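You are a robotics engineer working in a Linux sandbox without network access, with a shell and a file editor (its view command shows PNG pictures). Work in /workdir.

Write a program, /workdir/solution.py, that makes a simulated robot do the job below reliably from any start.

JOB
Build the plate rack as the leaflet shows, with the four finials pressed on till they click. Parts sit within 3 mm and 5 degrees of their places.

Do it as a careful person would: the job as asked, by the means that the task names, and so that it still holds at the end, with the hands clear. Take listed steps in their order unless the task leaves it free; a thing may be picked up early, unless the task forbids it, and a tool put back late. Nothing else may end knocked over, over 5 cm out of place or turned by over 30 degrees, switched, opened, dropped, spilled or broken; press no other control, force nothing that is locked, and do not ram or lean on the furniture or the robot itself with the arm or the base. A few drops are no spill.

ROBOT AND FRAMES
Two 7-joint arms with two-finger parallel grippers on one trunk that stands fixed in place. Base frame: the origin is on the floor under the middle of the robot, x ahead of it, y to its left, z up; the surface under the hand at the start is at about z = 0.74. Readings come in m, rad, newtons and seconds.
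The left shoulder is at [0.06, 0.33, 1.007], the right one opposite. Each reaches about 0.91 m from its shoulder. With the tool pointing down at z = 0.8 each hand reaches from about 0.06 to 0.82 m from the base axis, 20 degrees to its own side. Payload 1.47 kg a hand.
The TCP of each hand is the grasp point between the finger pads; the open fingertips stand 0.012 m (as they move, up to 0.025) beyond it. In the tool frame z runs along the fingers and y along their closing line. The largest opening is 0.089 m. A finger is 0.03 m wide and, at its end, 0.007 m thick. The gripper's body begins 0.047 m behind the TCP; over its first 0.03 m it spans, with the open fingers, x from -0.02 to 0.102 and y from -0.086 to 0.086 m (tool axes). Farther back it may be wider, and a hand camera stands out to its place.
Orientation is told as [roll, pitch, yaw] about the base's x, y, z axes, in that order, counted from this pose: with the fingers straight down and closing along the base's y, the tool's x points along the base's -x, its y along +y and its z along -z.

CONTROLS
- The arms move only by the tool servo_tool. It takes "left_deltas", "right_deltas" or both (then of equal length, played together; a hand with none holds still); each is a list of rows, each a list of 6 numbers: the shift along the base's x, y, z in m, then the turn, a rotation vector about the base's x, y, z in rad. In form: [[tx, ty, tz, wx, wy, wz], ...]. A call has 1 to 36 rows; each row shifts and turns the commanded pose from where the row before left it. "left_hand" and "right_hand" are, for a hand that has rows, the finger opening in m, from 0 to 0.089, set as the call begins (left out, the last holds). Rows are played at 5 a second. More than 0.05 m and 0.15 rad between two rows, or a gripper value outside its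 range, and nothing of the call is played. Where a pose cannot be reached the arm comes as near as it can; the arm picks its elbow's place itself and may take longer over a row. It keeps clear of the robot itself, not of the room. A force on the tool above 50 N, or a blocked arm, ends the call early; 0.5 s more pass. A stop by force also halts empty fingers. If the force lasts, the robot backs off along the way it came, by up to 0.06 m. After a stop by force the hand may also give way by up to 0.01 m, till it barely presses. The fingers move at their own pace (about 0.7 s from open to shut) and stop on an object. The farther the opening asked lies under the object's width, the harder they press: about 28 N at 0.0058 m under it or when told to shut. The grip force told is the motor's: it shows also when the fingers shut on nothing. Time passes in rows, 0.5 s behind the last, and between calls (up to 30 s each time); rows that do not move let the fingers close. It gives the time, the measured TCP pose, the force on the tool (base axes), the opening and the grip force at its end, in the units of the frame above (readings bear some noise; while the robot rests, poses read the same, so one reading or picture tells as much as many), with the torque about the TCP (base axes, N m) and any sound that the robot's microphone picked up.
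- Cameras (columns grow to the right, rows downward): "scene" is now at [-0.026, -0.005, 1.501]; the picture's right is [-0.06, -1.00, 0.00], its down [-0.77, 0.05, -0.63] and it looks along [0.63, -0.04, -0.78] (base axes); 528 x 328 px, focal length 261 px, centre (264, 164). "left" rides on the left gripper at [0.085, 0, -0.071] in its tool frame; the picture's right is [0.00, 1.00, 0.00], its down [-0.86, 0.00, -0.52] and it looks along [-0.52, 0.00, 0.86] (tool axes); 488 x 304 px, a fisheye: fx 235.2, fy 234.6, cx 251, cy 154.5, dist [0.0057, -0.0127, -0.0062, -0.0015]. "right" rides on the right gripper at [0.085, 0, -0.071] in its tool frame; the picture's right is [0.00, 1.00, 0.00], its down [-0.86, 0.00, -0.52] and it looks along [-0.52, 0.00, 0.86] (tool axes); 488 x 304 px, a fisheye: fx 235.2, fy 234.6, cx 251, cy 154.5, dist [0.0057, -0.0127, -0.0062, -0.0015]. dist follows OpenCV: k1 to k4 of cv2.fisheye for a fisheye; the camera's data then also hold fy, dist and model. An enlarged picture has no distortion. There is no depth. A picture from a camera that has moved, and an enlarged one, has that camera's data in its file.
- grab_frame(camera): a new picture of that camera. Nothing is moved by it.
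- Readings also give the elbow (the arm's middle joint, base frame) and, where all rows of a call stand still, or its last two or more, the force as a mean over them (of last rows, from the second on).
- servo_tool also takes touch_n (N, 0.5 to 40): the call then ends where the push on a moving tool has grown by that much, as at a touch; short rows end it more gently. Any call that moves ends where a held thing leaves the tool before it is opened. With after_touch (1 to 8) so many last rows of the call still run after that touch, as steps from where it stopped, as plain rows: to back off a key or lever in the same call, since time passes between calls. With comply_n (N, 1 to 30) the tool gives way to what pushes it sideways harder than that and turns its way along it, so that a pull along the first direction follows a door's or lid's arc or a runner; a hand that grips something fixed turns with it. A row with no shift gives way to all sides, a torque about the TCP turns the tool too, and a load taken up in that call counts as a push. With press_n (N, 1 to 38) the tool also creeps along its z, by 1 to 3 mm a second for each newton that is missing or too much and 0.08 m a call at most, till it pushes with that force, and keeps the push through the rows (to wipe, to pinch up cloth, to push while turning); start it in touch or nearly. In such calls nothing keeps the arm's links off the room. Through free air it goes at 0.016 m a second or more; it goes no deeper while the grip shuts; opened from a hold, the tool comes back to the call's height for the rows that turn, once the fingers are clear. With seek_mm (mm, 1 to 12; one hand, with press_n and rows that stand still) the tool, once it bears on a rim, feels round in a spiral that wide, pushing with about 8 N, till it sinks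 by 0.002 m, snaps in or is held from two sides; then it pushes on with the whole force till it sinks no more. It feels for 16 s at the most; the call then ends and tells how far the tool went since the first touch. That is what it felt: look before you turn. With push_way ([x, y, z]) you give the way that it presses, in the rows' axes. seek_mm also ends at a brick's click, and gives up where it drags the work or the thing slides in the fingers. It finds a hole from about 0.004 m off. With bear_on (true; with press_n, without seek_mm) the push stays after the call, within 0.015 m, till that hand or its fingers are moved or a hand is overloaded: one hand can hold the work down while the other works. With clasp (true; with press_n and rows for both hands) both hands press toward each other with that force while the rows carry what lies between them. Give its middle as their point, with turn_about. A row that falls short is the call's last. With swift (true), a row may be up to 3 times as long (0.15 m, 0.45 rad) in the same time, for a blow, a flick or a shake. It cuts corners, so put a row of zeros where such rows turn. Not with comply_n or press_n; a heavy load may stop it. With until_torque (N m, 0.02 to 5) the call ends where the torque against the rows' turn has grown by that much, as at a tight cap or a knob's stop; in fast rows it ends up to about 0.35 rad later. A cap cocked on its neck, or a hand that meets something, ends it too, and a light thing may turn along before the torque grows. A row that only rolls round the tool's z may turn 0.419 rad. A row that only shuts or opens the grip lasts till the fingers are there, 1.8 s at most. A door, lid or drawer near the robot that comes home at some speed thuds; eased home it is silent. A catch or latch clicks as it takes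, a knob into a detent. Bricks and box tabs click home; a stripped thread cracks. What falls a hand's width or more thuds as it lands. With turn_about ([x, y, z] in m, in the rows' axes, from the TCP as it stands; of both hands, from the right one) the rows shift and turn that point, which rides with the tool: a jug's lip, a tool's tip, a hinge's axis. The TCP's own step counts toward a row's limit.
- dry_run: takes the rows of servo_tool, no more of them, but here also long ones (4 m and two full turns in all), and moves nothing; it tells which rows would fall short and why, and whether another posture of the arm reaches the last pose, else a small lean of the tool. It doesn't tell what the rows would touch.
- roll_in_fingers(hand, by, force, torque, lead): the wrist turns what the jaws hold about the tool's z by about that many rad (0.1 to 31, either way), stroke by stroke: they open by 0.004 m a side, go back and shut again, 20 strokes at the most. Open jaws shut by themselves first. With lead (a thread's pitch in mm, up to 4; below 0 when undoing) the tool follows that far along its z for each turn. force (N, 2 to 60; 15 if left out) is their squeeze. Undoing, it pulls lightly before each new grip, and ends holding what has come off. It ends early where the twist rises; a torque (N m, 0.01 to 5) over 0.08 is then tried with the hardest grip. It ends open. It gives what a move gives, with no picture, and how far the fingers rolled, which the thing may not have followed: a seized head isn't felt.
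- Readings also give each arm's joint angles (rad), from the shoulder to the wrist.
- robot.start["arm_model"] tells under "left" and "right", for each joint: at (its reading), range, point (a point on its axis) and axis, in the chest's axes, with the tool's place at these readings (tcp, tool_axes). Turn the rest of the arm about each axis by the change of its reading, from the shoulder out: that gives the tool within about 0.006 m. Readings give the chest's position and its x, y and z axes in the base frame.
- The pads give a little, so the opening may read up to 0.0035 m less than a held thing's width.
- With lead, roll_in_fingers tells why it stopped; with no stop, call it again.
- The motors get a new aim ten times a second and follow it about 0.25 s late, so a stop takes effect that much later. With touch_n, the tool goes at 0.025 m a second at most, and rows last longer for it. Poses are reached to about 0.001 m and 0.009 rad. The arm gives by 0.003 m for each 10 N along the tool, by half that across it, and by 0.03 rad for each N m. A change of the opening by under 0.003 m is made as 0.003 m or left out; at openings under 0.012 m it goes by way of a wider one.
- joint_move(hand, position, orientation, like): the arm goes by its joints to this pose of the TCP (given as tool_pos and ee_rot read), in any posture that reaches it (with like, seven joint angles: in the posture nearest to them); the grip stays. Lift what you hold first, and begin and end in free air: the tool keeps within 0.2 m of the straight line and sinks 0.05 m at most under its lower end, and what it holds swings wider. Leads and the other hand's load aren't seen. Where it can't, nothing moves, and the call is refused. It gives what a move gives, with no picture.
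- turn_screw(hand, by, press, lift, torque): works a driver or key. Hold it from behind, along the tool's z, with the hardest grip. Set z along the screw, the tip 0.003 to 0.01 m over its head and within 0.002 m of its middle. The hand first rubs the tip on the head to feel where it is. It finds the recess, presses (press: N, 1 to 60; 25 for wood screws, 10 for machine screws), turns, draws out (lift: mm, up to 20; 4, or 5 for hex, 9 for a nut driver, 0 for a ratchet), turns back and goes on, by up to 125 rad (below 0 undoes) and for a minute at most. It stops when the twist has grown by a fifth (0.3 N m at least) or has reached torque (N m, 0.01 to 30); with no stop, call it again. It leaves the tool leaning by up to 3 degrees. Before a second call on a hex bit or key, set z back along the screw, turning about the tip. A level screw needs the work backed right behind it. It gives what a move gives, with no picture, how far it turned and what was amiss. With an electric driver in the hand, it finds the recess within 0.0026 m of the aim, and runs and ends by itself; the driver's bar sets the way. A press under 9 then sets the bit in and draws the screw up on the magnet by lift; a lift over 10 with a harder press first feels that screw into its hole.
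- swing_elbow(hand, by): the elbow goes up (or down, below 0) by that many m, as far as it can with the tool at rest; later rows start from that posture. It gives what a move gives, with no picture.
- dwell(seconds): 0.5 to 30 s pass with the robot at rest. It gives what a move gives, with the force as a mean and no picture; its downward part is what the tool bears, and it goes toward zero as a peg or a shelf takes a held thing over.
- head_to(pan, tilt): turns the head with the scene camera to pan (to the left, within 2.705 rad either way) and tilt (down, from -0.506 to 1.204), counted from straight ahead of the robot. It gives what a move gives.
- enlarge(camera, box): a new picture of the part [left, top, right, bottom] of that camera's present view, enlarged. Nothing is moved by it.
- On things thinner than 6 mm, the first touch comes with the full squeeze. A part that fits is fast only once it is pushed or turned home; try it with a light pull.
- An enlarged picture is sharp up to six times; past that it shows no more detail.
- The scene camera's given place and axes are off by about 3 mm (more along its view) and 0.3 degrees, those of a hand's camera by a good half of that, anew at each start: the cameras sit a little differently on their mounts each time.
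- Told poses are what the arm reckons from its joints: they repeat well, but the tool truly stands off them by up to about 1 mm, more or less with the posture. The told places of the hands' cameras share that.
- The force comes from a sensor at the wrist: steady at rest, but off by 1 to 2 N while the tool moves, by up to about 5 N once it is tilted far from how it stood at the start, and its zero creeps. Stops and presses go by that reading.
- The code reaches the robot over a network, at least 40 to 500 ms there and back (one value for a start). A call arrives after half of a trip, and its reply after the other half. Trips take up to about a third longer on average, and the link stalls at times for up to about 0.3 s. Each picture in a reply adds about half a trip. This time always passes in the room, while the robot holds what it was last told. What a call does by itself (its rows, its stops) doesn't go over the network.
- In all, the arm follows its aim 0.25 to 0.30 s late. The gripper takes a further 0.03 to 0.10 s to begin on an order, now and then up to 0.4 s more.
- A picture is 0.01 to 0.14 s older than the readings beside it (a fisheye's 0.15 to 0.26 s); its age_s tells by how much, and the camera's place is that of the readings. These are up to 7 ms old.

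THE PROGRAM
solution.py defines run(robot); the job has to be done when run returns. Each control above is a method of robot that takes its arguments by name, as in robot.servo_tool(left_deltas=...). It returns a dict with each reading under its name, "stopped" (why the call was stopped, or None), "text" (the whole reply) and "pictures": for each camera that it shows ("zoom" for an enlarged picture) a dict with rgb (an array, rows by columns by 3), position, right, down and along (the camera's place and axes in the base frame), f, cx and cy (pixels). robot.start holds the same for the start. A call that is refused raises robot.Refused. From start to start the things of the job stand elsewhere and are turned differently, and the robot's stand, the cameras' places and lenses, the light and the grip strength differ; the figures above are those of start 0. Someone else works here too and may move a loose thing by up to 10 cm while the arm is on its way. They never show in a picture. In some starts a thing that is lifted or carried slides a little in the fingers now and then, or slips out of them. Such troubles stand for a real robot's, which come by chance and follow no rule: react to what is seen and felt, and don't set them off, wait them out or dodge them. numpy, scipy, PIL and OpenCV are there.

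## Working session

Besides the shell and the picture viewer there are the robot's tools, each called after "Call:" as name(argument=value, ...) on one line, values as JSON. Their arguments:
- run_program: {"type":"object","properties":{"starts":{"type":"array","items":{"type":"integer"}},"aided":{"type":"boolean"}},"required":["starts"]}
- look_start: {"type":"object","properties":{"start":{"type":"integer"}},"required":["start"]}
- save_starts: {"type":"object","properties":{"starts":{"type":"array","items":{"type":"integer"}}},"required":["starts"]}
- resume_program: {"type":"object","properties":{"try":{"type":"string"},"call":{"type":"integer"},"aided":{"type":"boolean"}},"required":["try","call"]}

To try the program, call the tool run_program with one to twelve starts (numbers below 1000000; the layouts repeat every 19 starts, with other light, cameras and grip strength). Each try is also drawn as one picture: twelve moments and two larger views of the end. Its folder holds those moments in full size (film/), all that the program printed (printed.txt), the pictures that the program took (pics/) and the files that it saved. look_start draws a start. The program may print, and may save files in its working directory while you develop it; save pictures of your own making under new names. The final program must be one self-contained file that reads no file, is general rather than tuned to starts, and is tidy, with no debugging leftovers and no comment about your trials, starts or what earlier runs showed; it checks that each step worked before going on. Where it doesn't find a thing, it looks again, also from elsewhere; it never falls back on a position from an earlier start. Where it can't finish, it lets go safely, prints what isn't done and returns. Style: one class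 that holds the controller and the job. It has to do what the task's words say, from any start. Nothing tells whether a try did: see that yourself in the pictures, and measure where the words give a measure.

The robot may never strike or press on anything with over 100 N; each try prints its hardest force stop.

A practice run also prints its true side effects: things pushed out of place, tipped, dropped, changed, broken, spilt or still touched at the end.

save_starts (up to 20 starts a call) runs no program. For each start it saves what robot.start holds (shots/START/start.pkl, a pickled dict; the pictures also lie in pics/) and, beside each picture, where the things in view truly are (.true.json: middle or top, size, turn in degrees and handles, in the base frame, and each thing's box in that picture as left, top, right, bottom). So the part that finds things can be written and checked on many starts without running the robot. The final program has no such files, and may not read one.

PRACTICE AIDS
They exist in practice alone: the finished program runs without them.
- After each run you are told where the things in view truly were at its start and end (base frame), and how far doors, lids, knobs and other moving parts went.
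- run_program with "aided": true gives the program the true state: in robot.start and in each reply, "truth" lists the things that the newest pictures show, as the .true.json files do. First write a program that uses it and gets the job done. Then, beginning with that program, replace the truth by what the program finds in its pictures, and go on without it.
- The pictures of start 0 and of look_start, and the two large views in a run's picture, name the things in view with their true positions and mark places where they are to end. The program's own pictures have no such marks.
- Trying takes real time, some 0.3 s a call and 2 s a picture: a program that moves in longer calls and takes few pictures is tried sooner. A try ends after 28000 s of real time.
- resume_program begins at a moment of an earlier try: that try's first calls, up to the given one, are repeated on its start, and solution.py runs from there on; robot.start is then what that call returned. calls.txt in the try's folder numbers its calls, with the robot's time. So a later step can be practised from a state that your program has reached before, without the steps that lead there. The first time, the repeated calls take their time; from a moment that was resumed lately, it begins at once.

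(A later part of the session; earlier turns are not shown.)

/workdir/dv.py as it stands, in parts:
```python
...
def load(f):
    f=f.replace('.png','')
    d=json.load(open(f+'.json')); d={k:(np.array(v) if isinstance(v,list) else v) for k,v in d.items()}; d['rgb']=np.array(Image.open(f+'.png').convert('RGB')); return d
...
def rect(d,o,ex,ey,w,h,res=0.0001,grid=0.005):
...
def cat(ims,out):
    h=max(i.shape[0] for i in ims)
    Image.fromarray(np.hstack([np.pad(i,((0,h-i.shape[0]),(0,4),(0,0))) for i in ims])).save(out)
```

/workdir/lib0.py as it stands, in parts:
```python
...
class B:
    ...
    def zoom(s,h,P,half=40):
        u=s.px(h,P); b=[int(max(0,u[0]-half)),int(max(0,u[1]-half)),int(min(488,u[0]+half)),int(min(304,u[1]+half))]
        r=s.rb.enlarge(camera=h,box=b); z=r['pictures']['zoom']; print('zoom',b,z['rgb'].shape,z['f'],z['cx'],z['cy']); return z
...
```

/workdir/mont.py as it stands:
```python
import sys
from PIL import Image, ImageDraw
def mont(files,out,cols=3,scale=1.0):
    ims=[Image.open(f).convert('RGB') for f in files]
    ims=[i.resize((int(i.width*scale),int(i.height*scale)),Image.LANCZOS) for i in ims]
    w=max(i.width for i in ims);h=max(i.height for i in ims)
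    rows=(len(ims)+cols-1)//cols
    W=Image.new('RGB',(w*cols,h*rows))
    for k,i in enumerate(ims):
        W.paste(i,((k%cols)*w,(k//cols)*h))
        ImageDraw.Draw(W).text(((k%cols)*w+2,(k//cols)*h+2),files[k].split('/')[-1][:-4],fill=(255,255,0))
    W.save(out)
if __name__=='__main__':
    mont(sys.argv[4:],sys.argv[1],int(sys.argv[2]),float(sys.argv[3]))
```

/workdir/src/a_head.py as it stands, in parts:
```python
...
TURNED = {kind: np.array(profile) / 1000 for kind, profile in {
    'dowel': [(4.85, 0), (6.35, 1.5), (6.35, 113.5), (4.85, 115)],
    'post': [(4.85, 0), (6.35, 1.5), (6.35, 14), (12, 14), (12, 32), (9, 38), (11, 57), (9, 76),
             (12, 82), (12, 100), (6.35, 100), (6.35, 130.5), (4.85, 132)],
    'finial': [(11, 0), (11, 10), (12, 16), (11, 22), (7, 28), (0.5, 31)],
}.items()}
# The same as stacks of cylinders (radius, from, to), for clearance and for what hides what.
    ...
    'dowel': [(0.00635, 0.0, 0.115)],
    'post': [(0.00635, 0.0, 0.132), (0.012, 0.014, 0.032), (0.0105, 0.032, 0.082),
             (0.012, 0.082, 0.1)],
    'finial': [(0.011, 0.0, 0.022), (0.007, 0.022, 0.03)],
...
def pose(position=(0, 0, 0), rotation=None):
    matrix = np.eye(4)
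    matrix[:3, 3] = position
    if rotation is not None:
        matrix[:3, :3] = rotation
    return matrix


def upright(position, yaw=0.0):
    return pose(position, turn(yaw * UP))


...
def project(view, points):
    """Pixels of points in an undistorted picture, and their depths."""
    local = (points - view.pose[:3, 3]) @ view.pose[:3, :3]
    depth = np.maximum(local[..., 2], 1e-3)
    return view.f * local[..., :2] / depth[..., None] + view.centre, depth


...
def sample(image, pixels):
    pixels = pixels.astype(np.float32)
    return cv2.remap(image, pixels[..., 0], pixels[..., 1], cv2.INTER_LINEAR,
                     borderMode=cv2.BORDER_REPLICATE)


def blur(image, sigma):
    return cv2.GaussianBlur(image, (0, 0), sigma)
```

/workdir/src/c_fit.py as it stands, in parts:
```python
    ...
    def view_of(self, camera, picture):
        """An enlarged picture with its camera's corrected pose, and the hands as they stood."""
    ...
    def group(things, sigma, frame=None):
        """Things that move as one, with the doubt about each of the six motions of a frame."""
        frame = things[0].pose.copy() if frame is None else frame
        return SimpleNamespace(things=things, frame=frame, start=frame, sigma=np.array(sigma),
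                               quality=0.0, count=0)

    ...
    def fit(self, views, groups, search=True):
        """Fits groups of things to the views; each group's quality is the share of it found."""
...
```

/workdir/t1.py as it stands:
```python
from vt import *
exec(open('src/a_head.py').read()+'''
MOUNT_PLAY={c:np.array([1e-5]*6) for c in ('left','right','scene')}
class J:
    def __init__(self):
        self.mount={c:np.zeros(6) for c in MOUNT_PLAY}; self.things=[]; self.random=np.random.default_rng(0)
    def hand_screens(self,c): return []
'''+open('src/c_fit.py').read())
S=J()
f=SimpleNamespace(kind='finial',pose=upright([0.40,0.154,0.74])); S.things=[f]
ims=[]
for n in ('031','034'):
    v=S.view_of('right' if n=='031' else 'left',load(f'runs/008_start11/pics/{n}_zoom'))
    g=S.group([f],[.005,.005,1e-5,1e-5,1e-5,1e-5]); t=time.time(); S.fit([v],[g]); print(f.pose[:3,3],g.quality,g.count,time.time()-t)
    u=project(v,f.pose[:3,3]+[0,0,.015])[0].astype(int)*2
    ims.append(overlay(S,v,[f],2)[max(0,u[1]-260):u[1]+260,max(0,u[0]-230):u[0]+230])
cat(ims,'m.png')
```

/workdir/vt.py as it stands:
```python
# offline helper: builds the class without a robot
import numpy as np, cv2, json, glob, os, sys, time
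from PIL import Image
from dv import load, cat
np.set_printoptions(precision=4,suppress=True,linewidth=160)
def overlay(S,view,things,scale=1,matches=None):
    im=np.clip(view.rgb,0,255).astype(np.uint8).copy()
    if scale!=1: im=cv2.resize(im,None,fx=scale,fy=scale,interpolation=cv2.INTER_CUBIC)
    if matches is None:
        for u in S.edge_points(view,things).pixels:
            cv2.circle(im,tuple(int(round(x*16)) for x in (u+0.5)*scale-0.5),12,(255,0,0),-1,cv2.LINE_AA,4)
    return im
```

```bash
cd /workdir && cat > t2.py <<'EOF'
exec(open('t1.py').read().split('f=Simple')[0])
from scipy.optimize import least_squares
def refine(kind,make,p0,cases,sig):
    p=np.array(p0,float)
    for it in range(5):
        TURNED[kind]=np.array(make(p))/1000
        res=[]
        def cost(p):
            TURNED[kind]=np.array(make(p))/1000; c=0
            for vs,th in cases:
                S.things=[th]; g=S.group([th],sig); ms=S.fit(vs,[g],search=False)
                c+=np.mean(np.concatenate([np.minimum(abs(m.miss),2) for m in ms]))
            return c
        best=cost(p)
        for k in range(len(p)):
            for s in (1,-1):
                while True:
                    q=p.copy(); q[k]+=s*(0.15 if p0[k]<12.9 and k<nr else 0.5); c=cost(q)
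                    if c<best-1e-3: best=c;p=q
                    else: break
        print(p,best)
    TURNED[kind]=np.array(make(p))/1000
ims=[]
vs=[S.view_of('right',load(f'runs/004_start7/pics/{n}_zoom')) for n in ('068','069','070')]
th=SimpleNamespace(kind='post',pose=upright([0.45,0.2,0.796])); S.things=[th]
g=S.group([th],[.002,.002,.002,.01,.01,1e-5]); S.fit(vs,[g]); print(th.pose,g.quality)
v2=[S.view_of('left',load(f'runs/004_start7/pics/{n}_zoom')) for n in ('059','060')]
t2=SimpleNamespace(kind='post',pose=upright([0.45,0.2,0.796])); S.things=[t2]
g=S.group([t2],[.002,.002,.002,.01,.01,1e-5]); S.fit(v2,[g]); print(t2.pose,g.quality)
nr=3
mk=lambda p:[(4.85,0),(6.35,1.5),(6.35,14),(p[0],14),(p[0],14+p[3]),(p[1],14+p[4]),(p[2],57),(p[1],100-p[4]),(p[0],100-p[3]),(p[0],100),(6.35,100),(6.35,130.5),(4.85,132)]
refine('post',mk,[12,9,11,18,24],[(vs,th),(v2,t2)],[.002,.002,.002,.01,.01,1e-5])
S.things=[th]; ims+=[overlay(S,v,[th]) for v in vs[:2]]; S.things=[t2]; ims.append(overlay(S,v2[0],[t2]))
cat(ims,'m.png')
cases=[]
for n,c in (('031',[0.4025,0.1535,0.74]),('034',[0.4021,0.1545,0.74]),('039',[0.4025,0.154,0.898])):
    v=S.view_of('right',load(f'runs/008_start11/pics/{n}_zoom'))
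    th=SimpleNamespace(kind='finial',pose=upright(c)); S.things=[th]
    g=S.group([th],[.002,.002,.001,.01,.01,1e-5]); S.fit([v],[g]); cases.append(([v],th))
nr=4
mk=lambda p:[(p[0],0),(p[0],p[4]),(p[1],p[5]),(p[2],p[6]),(p[3],p[7]),(0.5,p[8])]
refine('finial',mk,[11.2,12.3,11.4,7.3,10,14,21,27,30],cases,[.002,.002,.001,.01,.01,1e-5])
ims=[]
for vs,th in cases: S.things=[th]; ims.append(overlay(S,vs[0],[th])); print(th.pose[:3,3])
cat(ims,'m1.png')
EOF
time python3 t2.py; python3 mont.py m2.png 1 1.1 m.png m1.png
```

```text
[[ 1.      0.0001  0.0057  0.4489]
 [ 0.0001  0.9989 -0.0467  0.2031]
 [-0.0057  0.0467  0.9989  0.7967]
 [ 0.      0.      0.      1.    ]] 0.67396146
[[ 0.9994  0.0001  0.0342  0.4487]
 [ 0.0001  1.     -0.005   0.201 ]
 [-0.0342  0.005   0.9994  0.7967]
 [ 0.      0.      0.      1.    ]] 0.8030404Traceback (most recent call last):
  File "/workdir/t2.py", line 32, in <module>
    refine('post',mk,[12,9,11,18,24],[(vs,th),(v2,t2)],[.002,.002,.002,.01,.01,1e-5])
    ~~~~~~^^^^^^^^^^^^^^^^^^^^^^^^^^^^^^^^^^^^^^^^^^^^^^^^^^^^^^^^^^^^^^^^^^^^^^^^^^^
  File "/workdir/t2.py", line 18, in refine
    q=p.copy(); q[k]+=s*(0.15 if p0[k]<12.9 and k<nr else 0.5); c=cost(q)
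                                                                  ~~~~^^^
  File "/workdir/t2.py", line 12, in cost
    c+=np.mean(np.concatenate([np.minimum(abs(m.miss),2) for m in ms]))
               ~~~~~~~~~~~~~~^^^^^^^^^^^^^^^^^^^^^^^^^^^^^^^^^^^^^^^^^
ValueError: need at least one array to concatenate

real	0m2.153s
user	0m2.018s
sys	0m0.328s
```

View /workdir/m2.png

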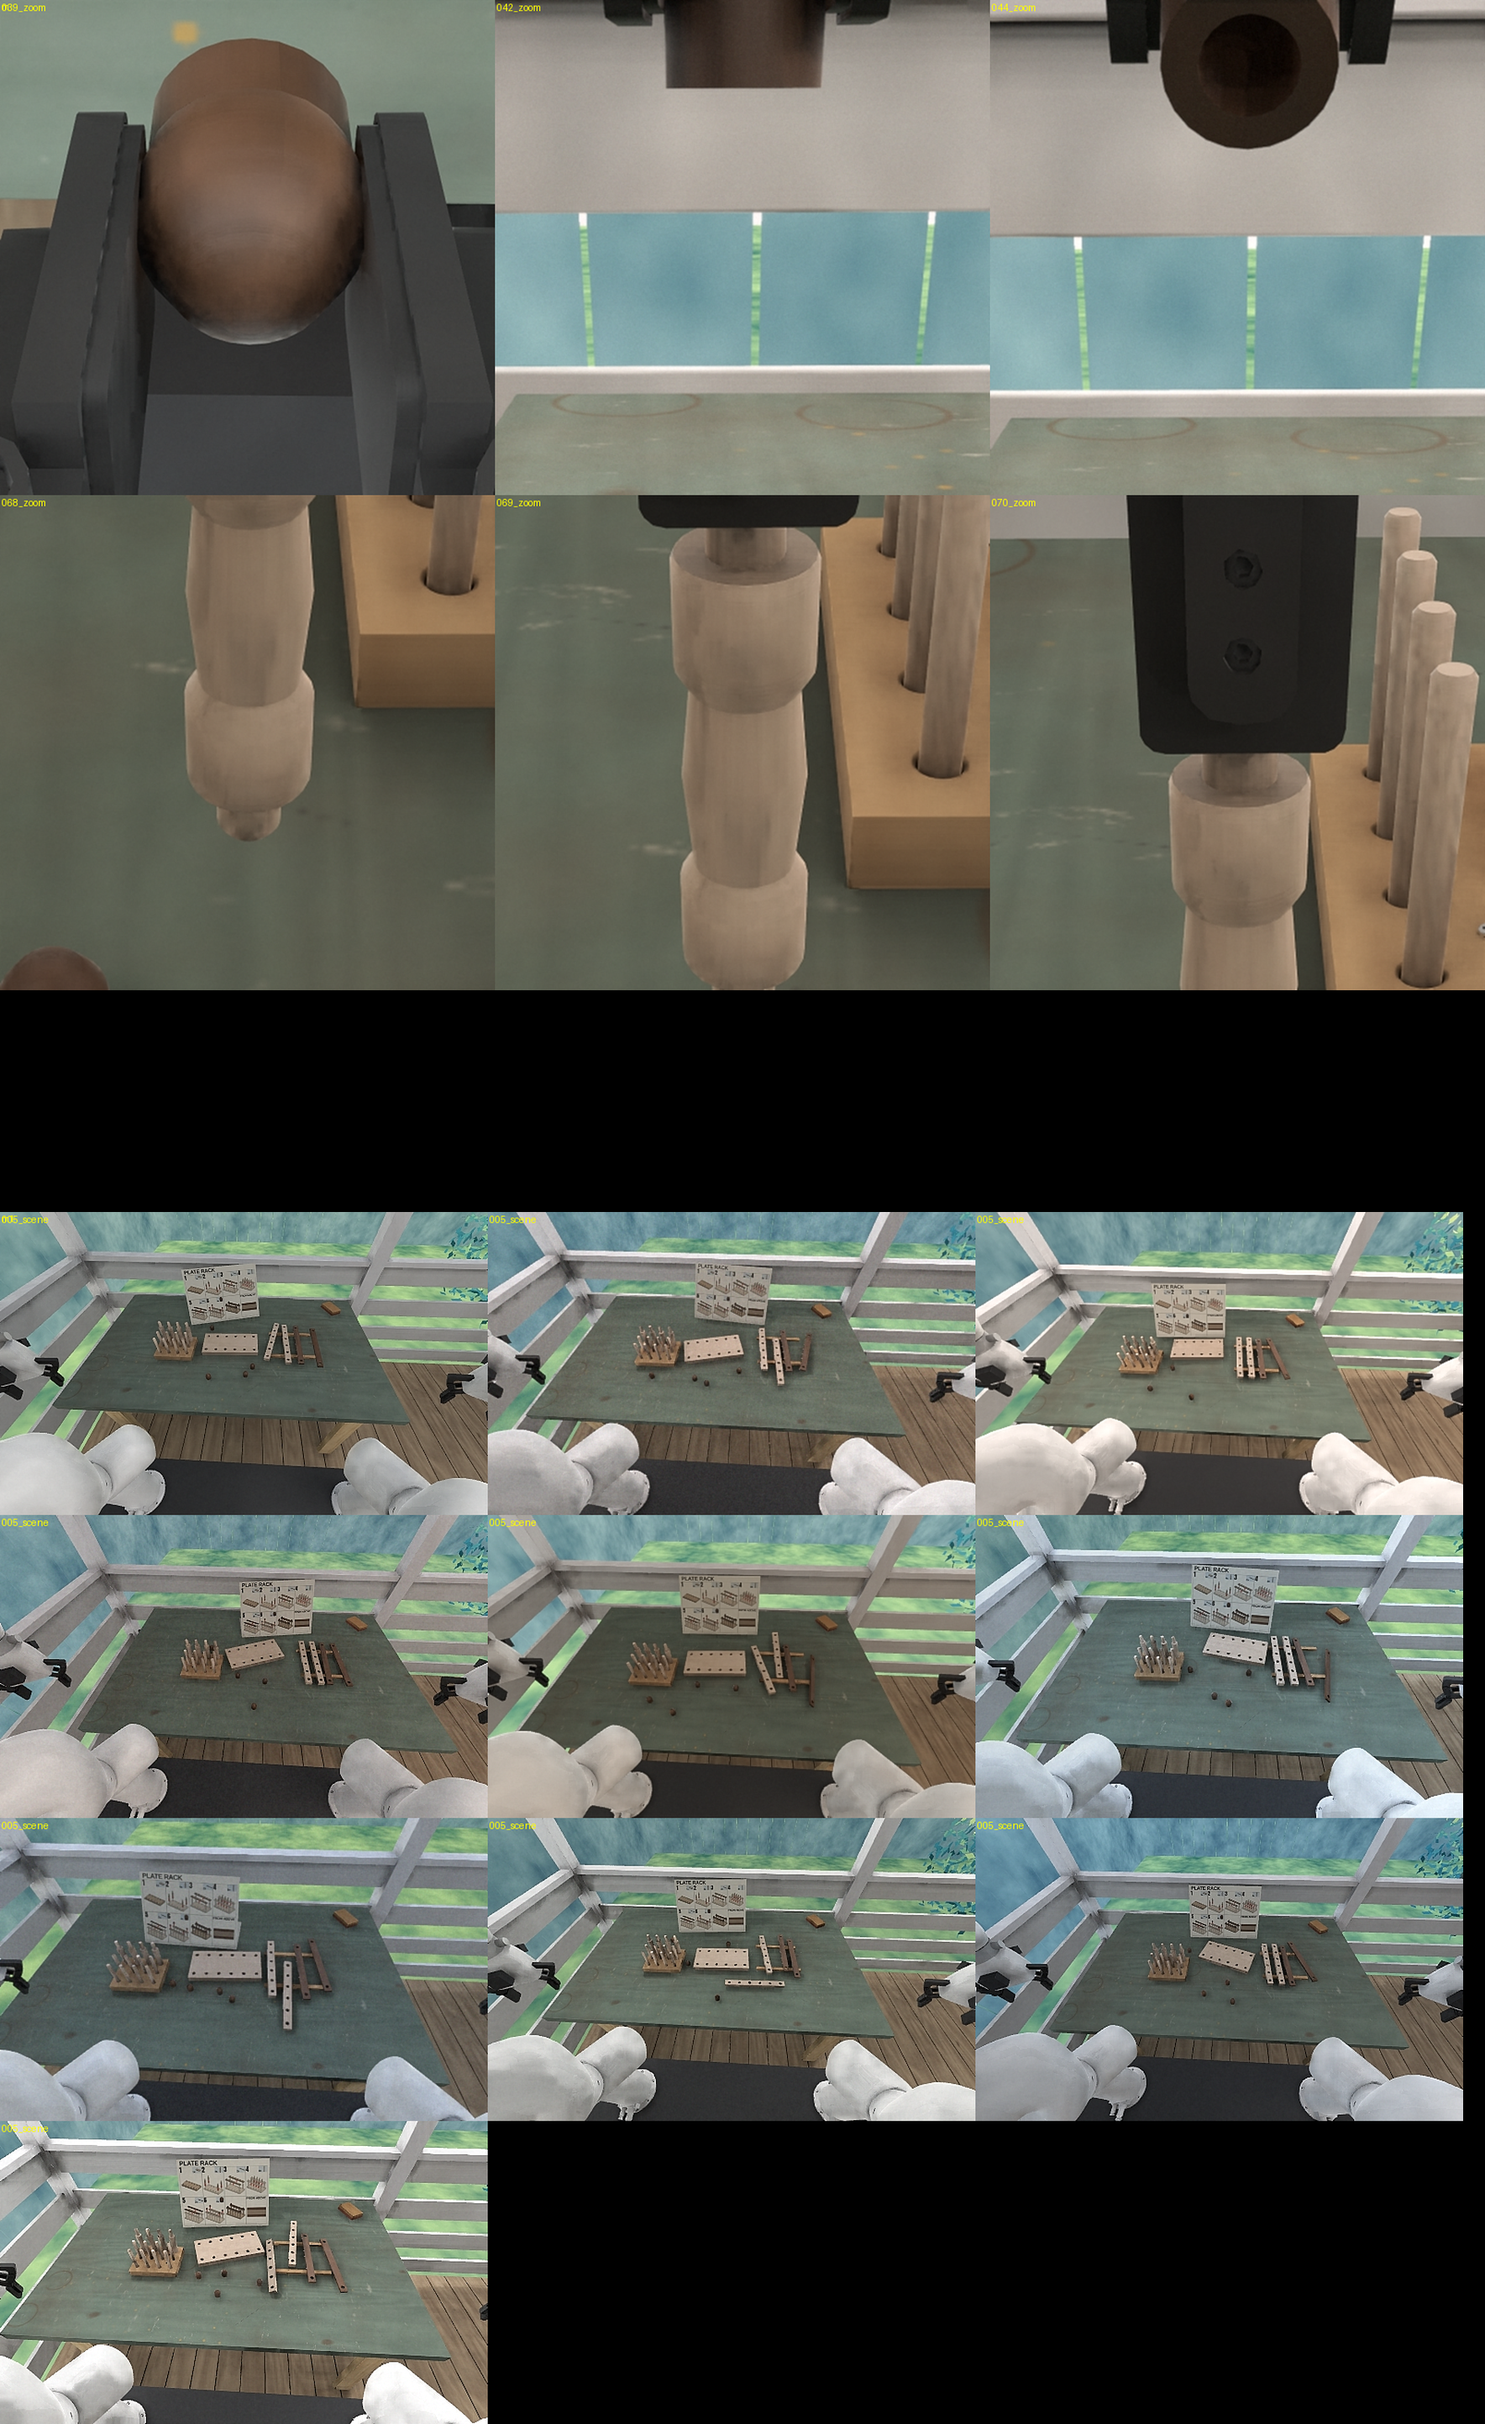

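```bash
cd /workdir && cat > t2.py <<'EOF'
exec(open('t1.py').read().split('f=Simple')[0])
from dv import rect
ims=[]
for n,z in (('068',0.835),('069',0.862)):
    d=load(f'runs/004_start7/pics/{n}_zoom'); print(d['position'])
    ims.append(rect(d,[0.449,0.2,0.796+0.05+(0 if n=='068' else 0.02)],[1,0,0],[0,0,-1],0.04,0.125,0.00014))
    v=S.view_of('right',d)
    a=blur(np.log((v.rgb[...,0]+5)/(v.rgb[...,1]+5)),0.7)
    out=[]
    for z in np.arange(0.008,0.104,0.002):
        xs=np.arange(-0.015,0.015,0.00005)
        P=np.array([0.449,0.2,0.796+z])+xs[:,None]*[1,0,0]
        u=project(v,P)[0]
        if not (0<u[0,1]<487): continue
        m=sample(a,u[None])[0]>0.05; k=np.where(m)[0]
        if len(k): out.append(f"{z*1000:.0f}:{(xs[k[-1]]-xs[k[0]])*500:.1f}")
    print(' '.join(out))
cat(ims,'m.png')
EOF
python3 t2.py
```

```text
[ 0.4489 -0.0061  0.9951]
8:8.0 10:9.7 12:10.9 14:11.6 16:11.9 18:12.0 20:12.1 22:12.1 24:12.1 26:12.1 28:12.1 30:12.1 32:12.1 34:12.1 36:12.0 38:11.6 40:10.7 42:9.8 44:10.0 46:10.2 48:10.4 50:10.6 52:10.8 54:10.9 56:11.1 58:11.3 60:11.2 62:11.0 64:10.8 66:10.6 68:10.4 70:10.2 72:12.3 74:12.2 76:12.3
[ 0.4489 -0.0061  0.9951]
8:7.9 10:9.6 12:10.9 14:11.6 16:11.9 18:12.0 20:12.0 22:12.1 24:12.1 26:12.1 28:12.1 30:12.1 32:12.1 34:12.1 36:12.1 38:11.6 40:10.7 42:9.9 44:10.0 46:10.2 48:10.4 50:10.6 52:10.7 54:10.9 56:11.1 58:11.3 60:11.2 62:11.0 64:10.8 66:10.6 68:10.4 70:10.2 72:12.3 74:12.1 76:12.2 78:12.8 80:13.2 82:13.2 84:13.2 86:13.2 88:13.2 90:13.2 92:13.2 94:13.2 96:13.2 98:13.2 100:13.1 102:12.7
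```

```bash
cd /workdir && python3 - <<'EOF'
import re
s=open('src/a_head.py').read()
a=s.index("    'post': [(4.85"); b=s.index("}.items()}")
s=s[:a]+"""    'post': [(4.85, 0), (6.35, 1.5), (6.35, 14), (12, 14), (12, 33), (9.35, 38.3), (11.2, 57),
             (9.35, 75.7), (12, 81), (12, 100), (6.35, 100), (6.35, 130.5), (4.85, 132)],
    'finial': [(11.2, 0), (11.2, 10), (12.3, 14.5), (11.5, 21), (7.4, 27), (0.5, 30)],
"""+s[b:]
s=s.replace("(0.012, 0.014, 0.032), (0.0105, 0.032, 0.082),\n             (0.012, 0.082, 0.1)]","(0.012, 0.014, 0.033), (0.01, 0.033, 0.081),\n             (0.012, 0.081, 0.1)]")
open('src/a_head.py','w').write(s)
EOF
cat > t3.py <<'EOF'
exec(open('t1.py').read().split('f=Simple')[0])
xs=np.arange(1.05,0.15,-0.002); ys=np.arange(0.65,-0.65,-0.002)
G=np.stack(np.broadcast_arrays(xs[:,None],ys[None],0.76),-1)
rows=[]
for k in range(19):
    vs=[S.view_of('scene',load(f)) for f in [f'data/s{k}/005_scene.png']+sorted(glob.glob(f'data/s{k}/*zoom.png'))]
    top=np.zeros(G.shape,np.float32)
    for v in vs:
        u=project(v,G)[0]; m=((u>1)&(u<np.array(v.rgb.shape[1::-1])-2)).all(-1); top[m]=sample(v.rgb,u)[m]
    L=np.log(top+6); F=np.stack([L[...,0]-L[...,1],L[...,1]-L[...,2],L.mean(-1)],-1)
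    t=np.median(F[100:330,50:600].reshape(-1,3),0); F-=t
    tr=json.load(open(glob.glob(f'shots/{k}/pics/*scene.true.json')[0]))['things']
    def at(p,r=2):
        i=int((1.05-p[0])/.002); j=int((0.65-p[1])/.002); return np.median(F[i-r:i+r+1,j-r:j+r+1].reshape(-1,3),0).round(2)
    g=lambda n:[x['centre'] for x in tr if x['name']==n]
    d=np.mean(g('dowel')+g('corner post'),0)
    print(k,t.round(2),'base',at(g('plate rack base')[0],8),'strip',at(g('walnut cap strip')[0]),'hold',at(d+[-0.082,0,0]),'paper',at([1.04,g('plate rack base')[0][1],0],4))
    if k in (0,5,11,14):
        rows.append(np.hstack([top,np.clip(F[...,:1]*[400,400,400]+40,0,255),np.clip(F[...,1:2]*[500,500,500]+80,0,255)]).astype(np.uint8))
Image.fromarray(np.vstack(rows)).resize((1560,1440)).save('m.png')
EOF
python3 t3.py
```

```text
0 [-0.1   0.09  4.61] base [0.18 0.   0.55] strip [ 0.29  0.04 -0.11] hold [ 0.28  0.18 -0.01] paper [0.2  0.07 0.05]
1 [-0.1   0.06  4.56] base [0.18 0.   0.54] strip [ 0.28  0.03 -0.16] hold [ 0.22  0.11 -0.47] paper [ 0.2  -0.01  0.04]
2 [-0.06  0.12  4.65] base [0.17 0.   0.53] strip [ 0.26  0.02 -0.01] hold [ 0.27  0.17 -0.24] paper [ 0.08 -0.03  0.39]
3 [-0.05  0.08  4.68] base [0.17 0.   0.56] strip [ 0.28  0.04 -0.02] hold [ 0.26  0.16 -0.25] paper [0.12 0.   0.1 ]
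4 [-0.04  0.13  4.71] base [ 0.18 -0.    0.55] strip [ 0.29  0.04 -0.06] hold [ 0.28  0.18 -0.24] paper [ 0.1  -0.03  0.43]
5 [-0.05  0.04  4.55] base [0.17 0.01 0.53] strip [ 0.29  0.05 -0.11] hold [0.28 0.17 0.06] paper [ 0.1  -0.03  0.57]
6 [-0.05  0.15  4.68] base [0.17 0.   0.44] strip [ 0.29  0.05 -0.18] hold [0.25 0.17 0.14] paper [ 0.08 -0.05  0.6 ]
7 [-0.07  0.14  4.64] base [ 0.17 -0.01  0.58] strip [ 0.29  0.05 -0.04] hold [ 0.27  0.16 -0.18] paper [ 0.09 -0.04  0.53]
8 [-0.09  0.11  4.73] base [ 0.17 -0.    0.52] strip [ 0.28  0.04 -0.07] hold [ 0.27  0.17 -0.16] paper [ 0.12 -0.    0.24]
9 [-0.09  0.09  4.67] base [0.19 0.01 0.49] strip [ 0.32  0.06 -0.24] hold [0.28 0.18 0.08] paper [0.21 0.07 0.1 ]
10 [-0.04  0.11  4.64] base [ 0.17 -0.01  0.57] strip [ 0.28  0.04 -0.06] hold [ 0.28  0.15 -0.27] paper [ 0.12 -0.02  0.09]
11 [-0.02  0.14  4.9 ] base [ 0.16 -0.    0.45] strip [ 0.26  0.03 -0.07] hold [ 0.26  0.16 -0.07] paper [ 0.08 -0.04  0.4 ]
12 [-0.04  0.12  4.56] base [0.18 0.   0.54] strip [ 0.3   0.06 -0.17] hold [0.27 0.17 0.19] paper [ 0.05 -0.09  0.53]
13 [-0.02  0.16  4.64] base [ 0.17 -0.01  0.54] strip [ 0.3   0.06 -0.14] hold [ 0.2   0.11 -0.43] paper [ 0.08 -0.05  0.6 ]
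14 [-0.15  0.02  4.74] base [0.18 0.01 0.5 ] strip [ 0.27  0.02 -0.05] hold [0.27 0.17 0.  ] paper [ 0.1  -0.02  0.41]
15 [-0.11  0.03  4.59] base [0.17 0.01 0.52] strip [ 0.25  0.02 -0.12] hold [ 0.27  0.17 -0.28] paper [0.11 0.   0.3 ]
16 [-0.08  0.11  4.78] base [ 0.17 -0.    0.53] strip [ 0.28  0.03 -0.07] hold [ 0.28  0.17 -0.17] paper [ 0.17  0.02 -0.31]
17 [-0.09  0.07  4.53] base [0.18 0.   0.55] strip [ 0.29  0.04 -0.06] hold [0.27 0.17 0.08] paper [ 0.09 -0.04  0.54]
18 [-0.07  0.11  4.84] base [ 0.17 -0.    0.49] strip [ 0.28  0.04 -0.05] hold [ 0.27  0.16 -0.17] paper [ 0.16  0.01 -0.2 ]
```

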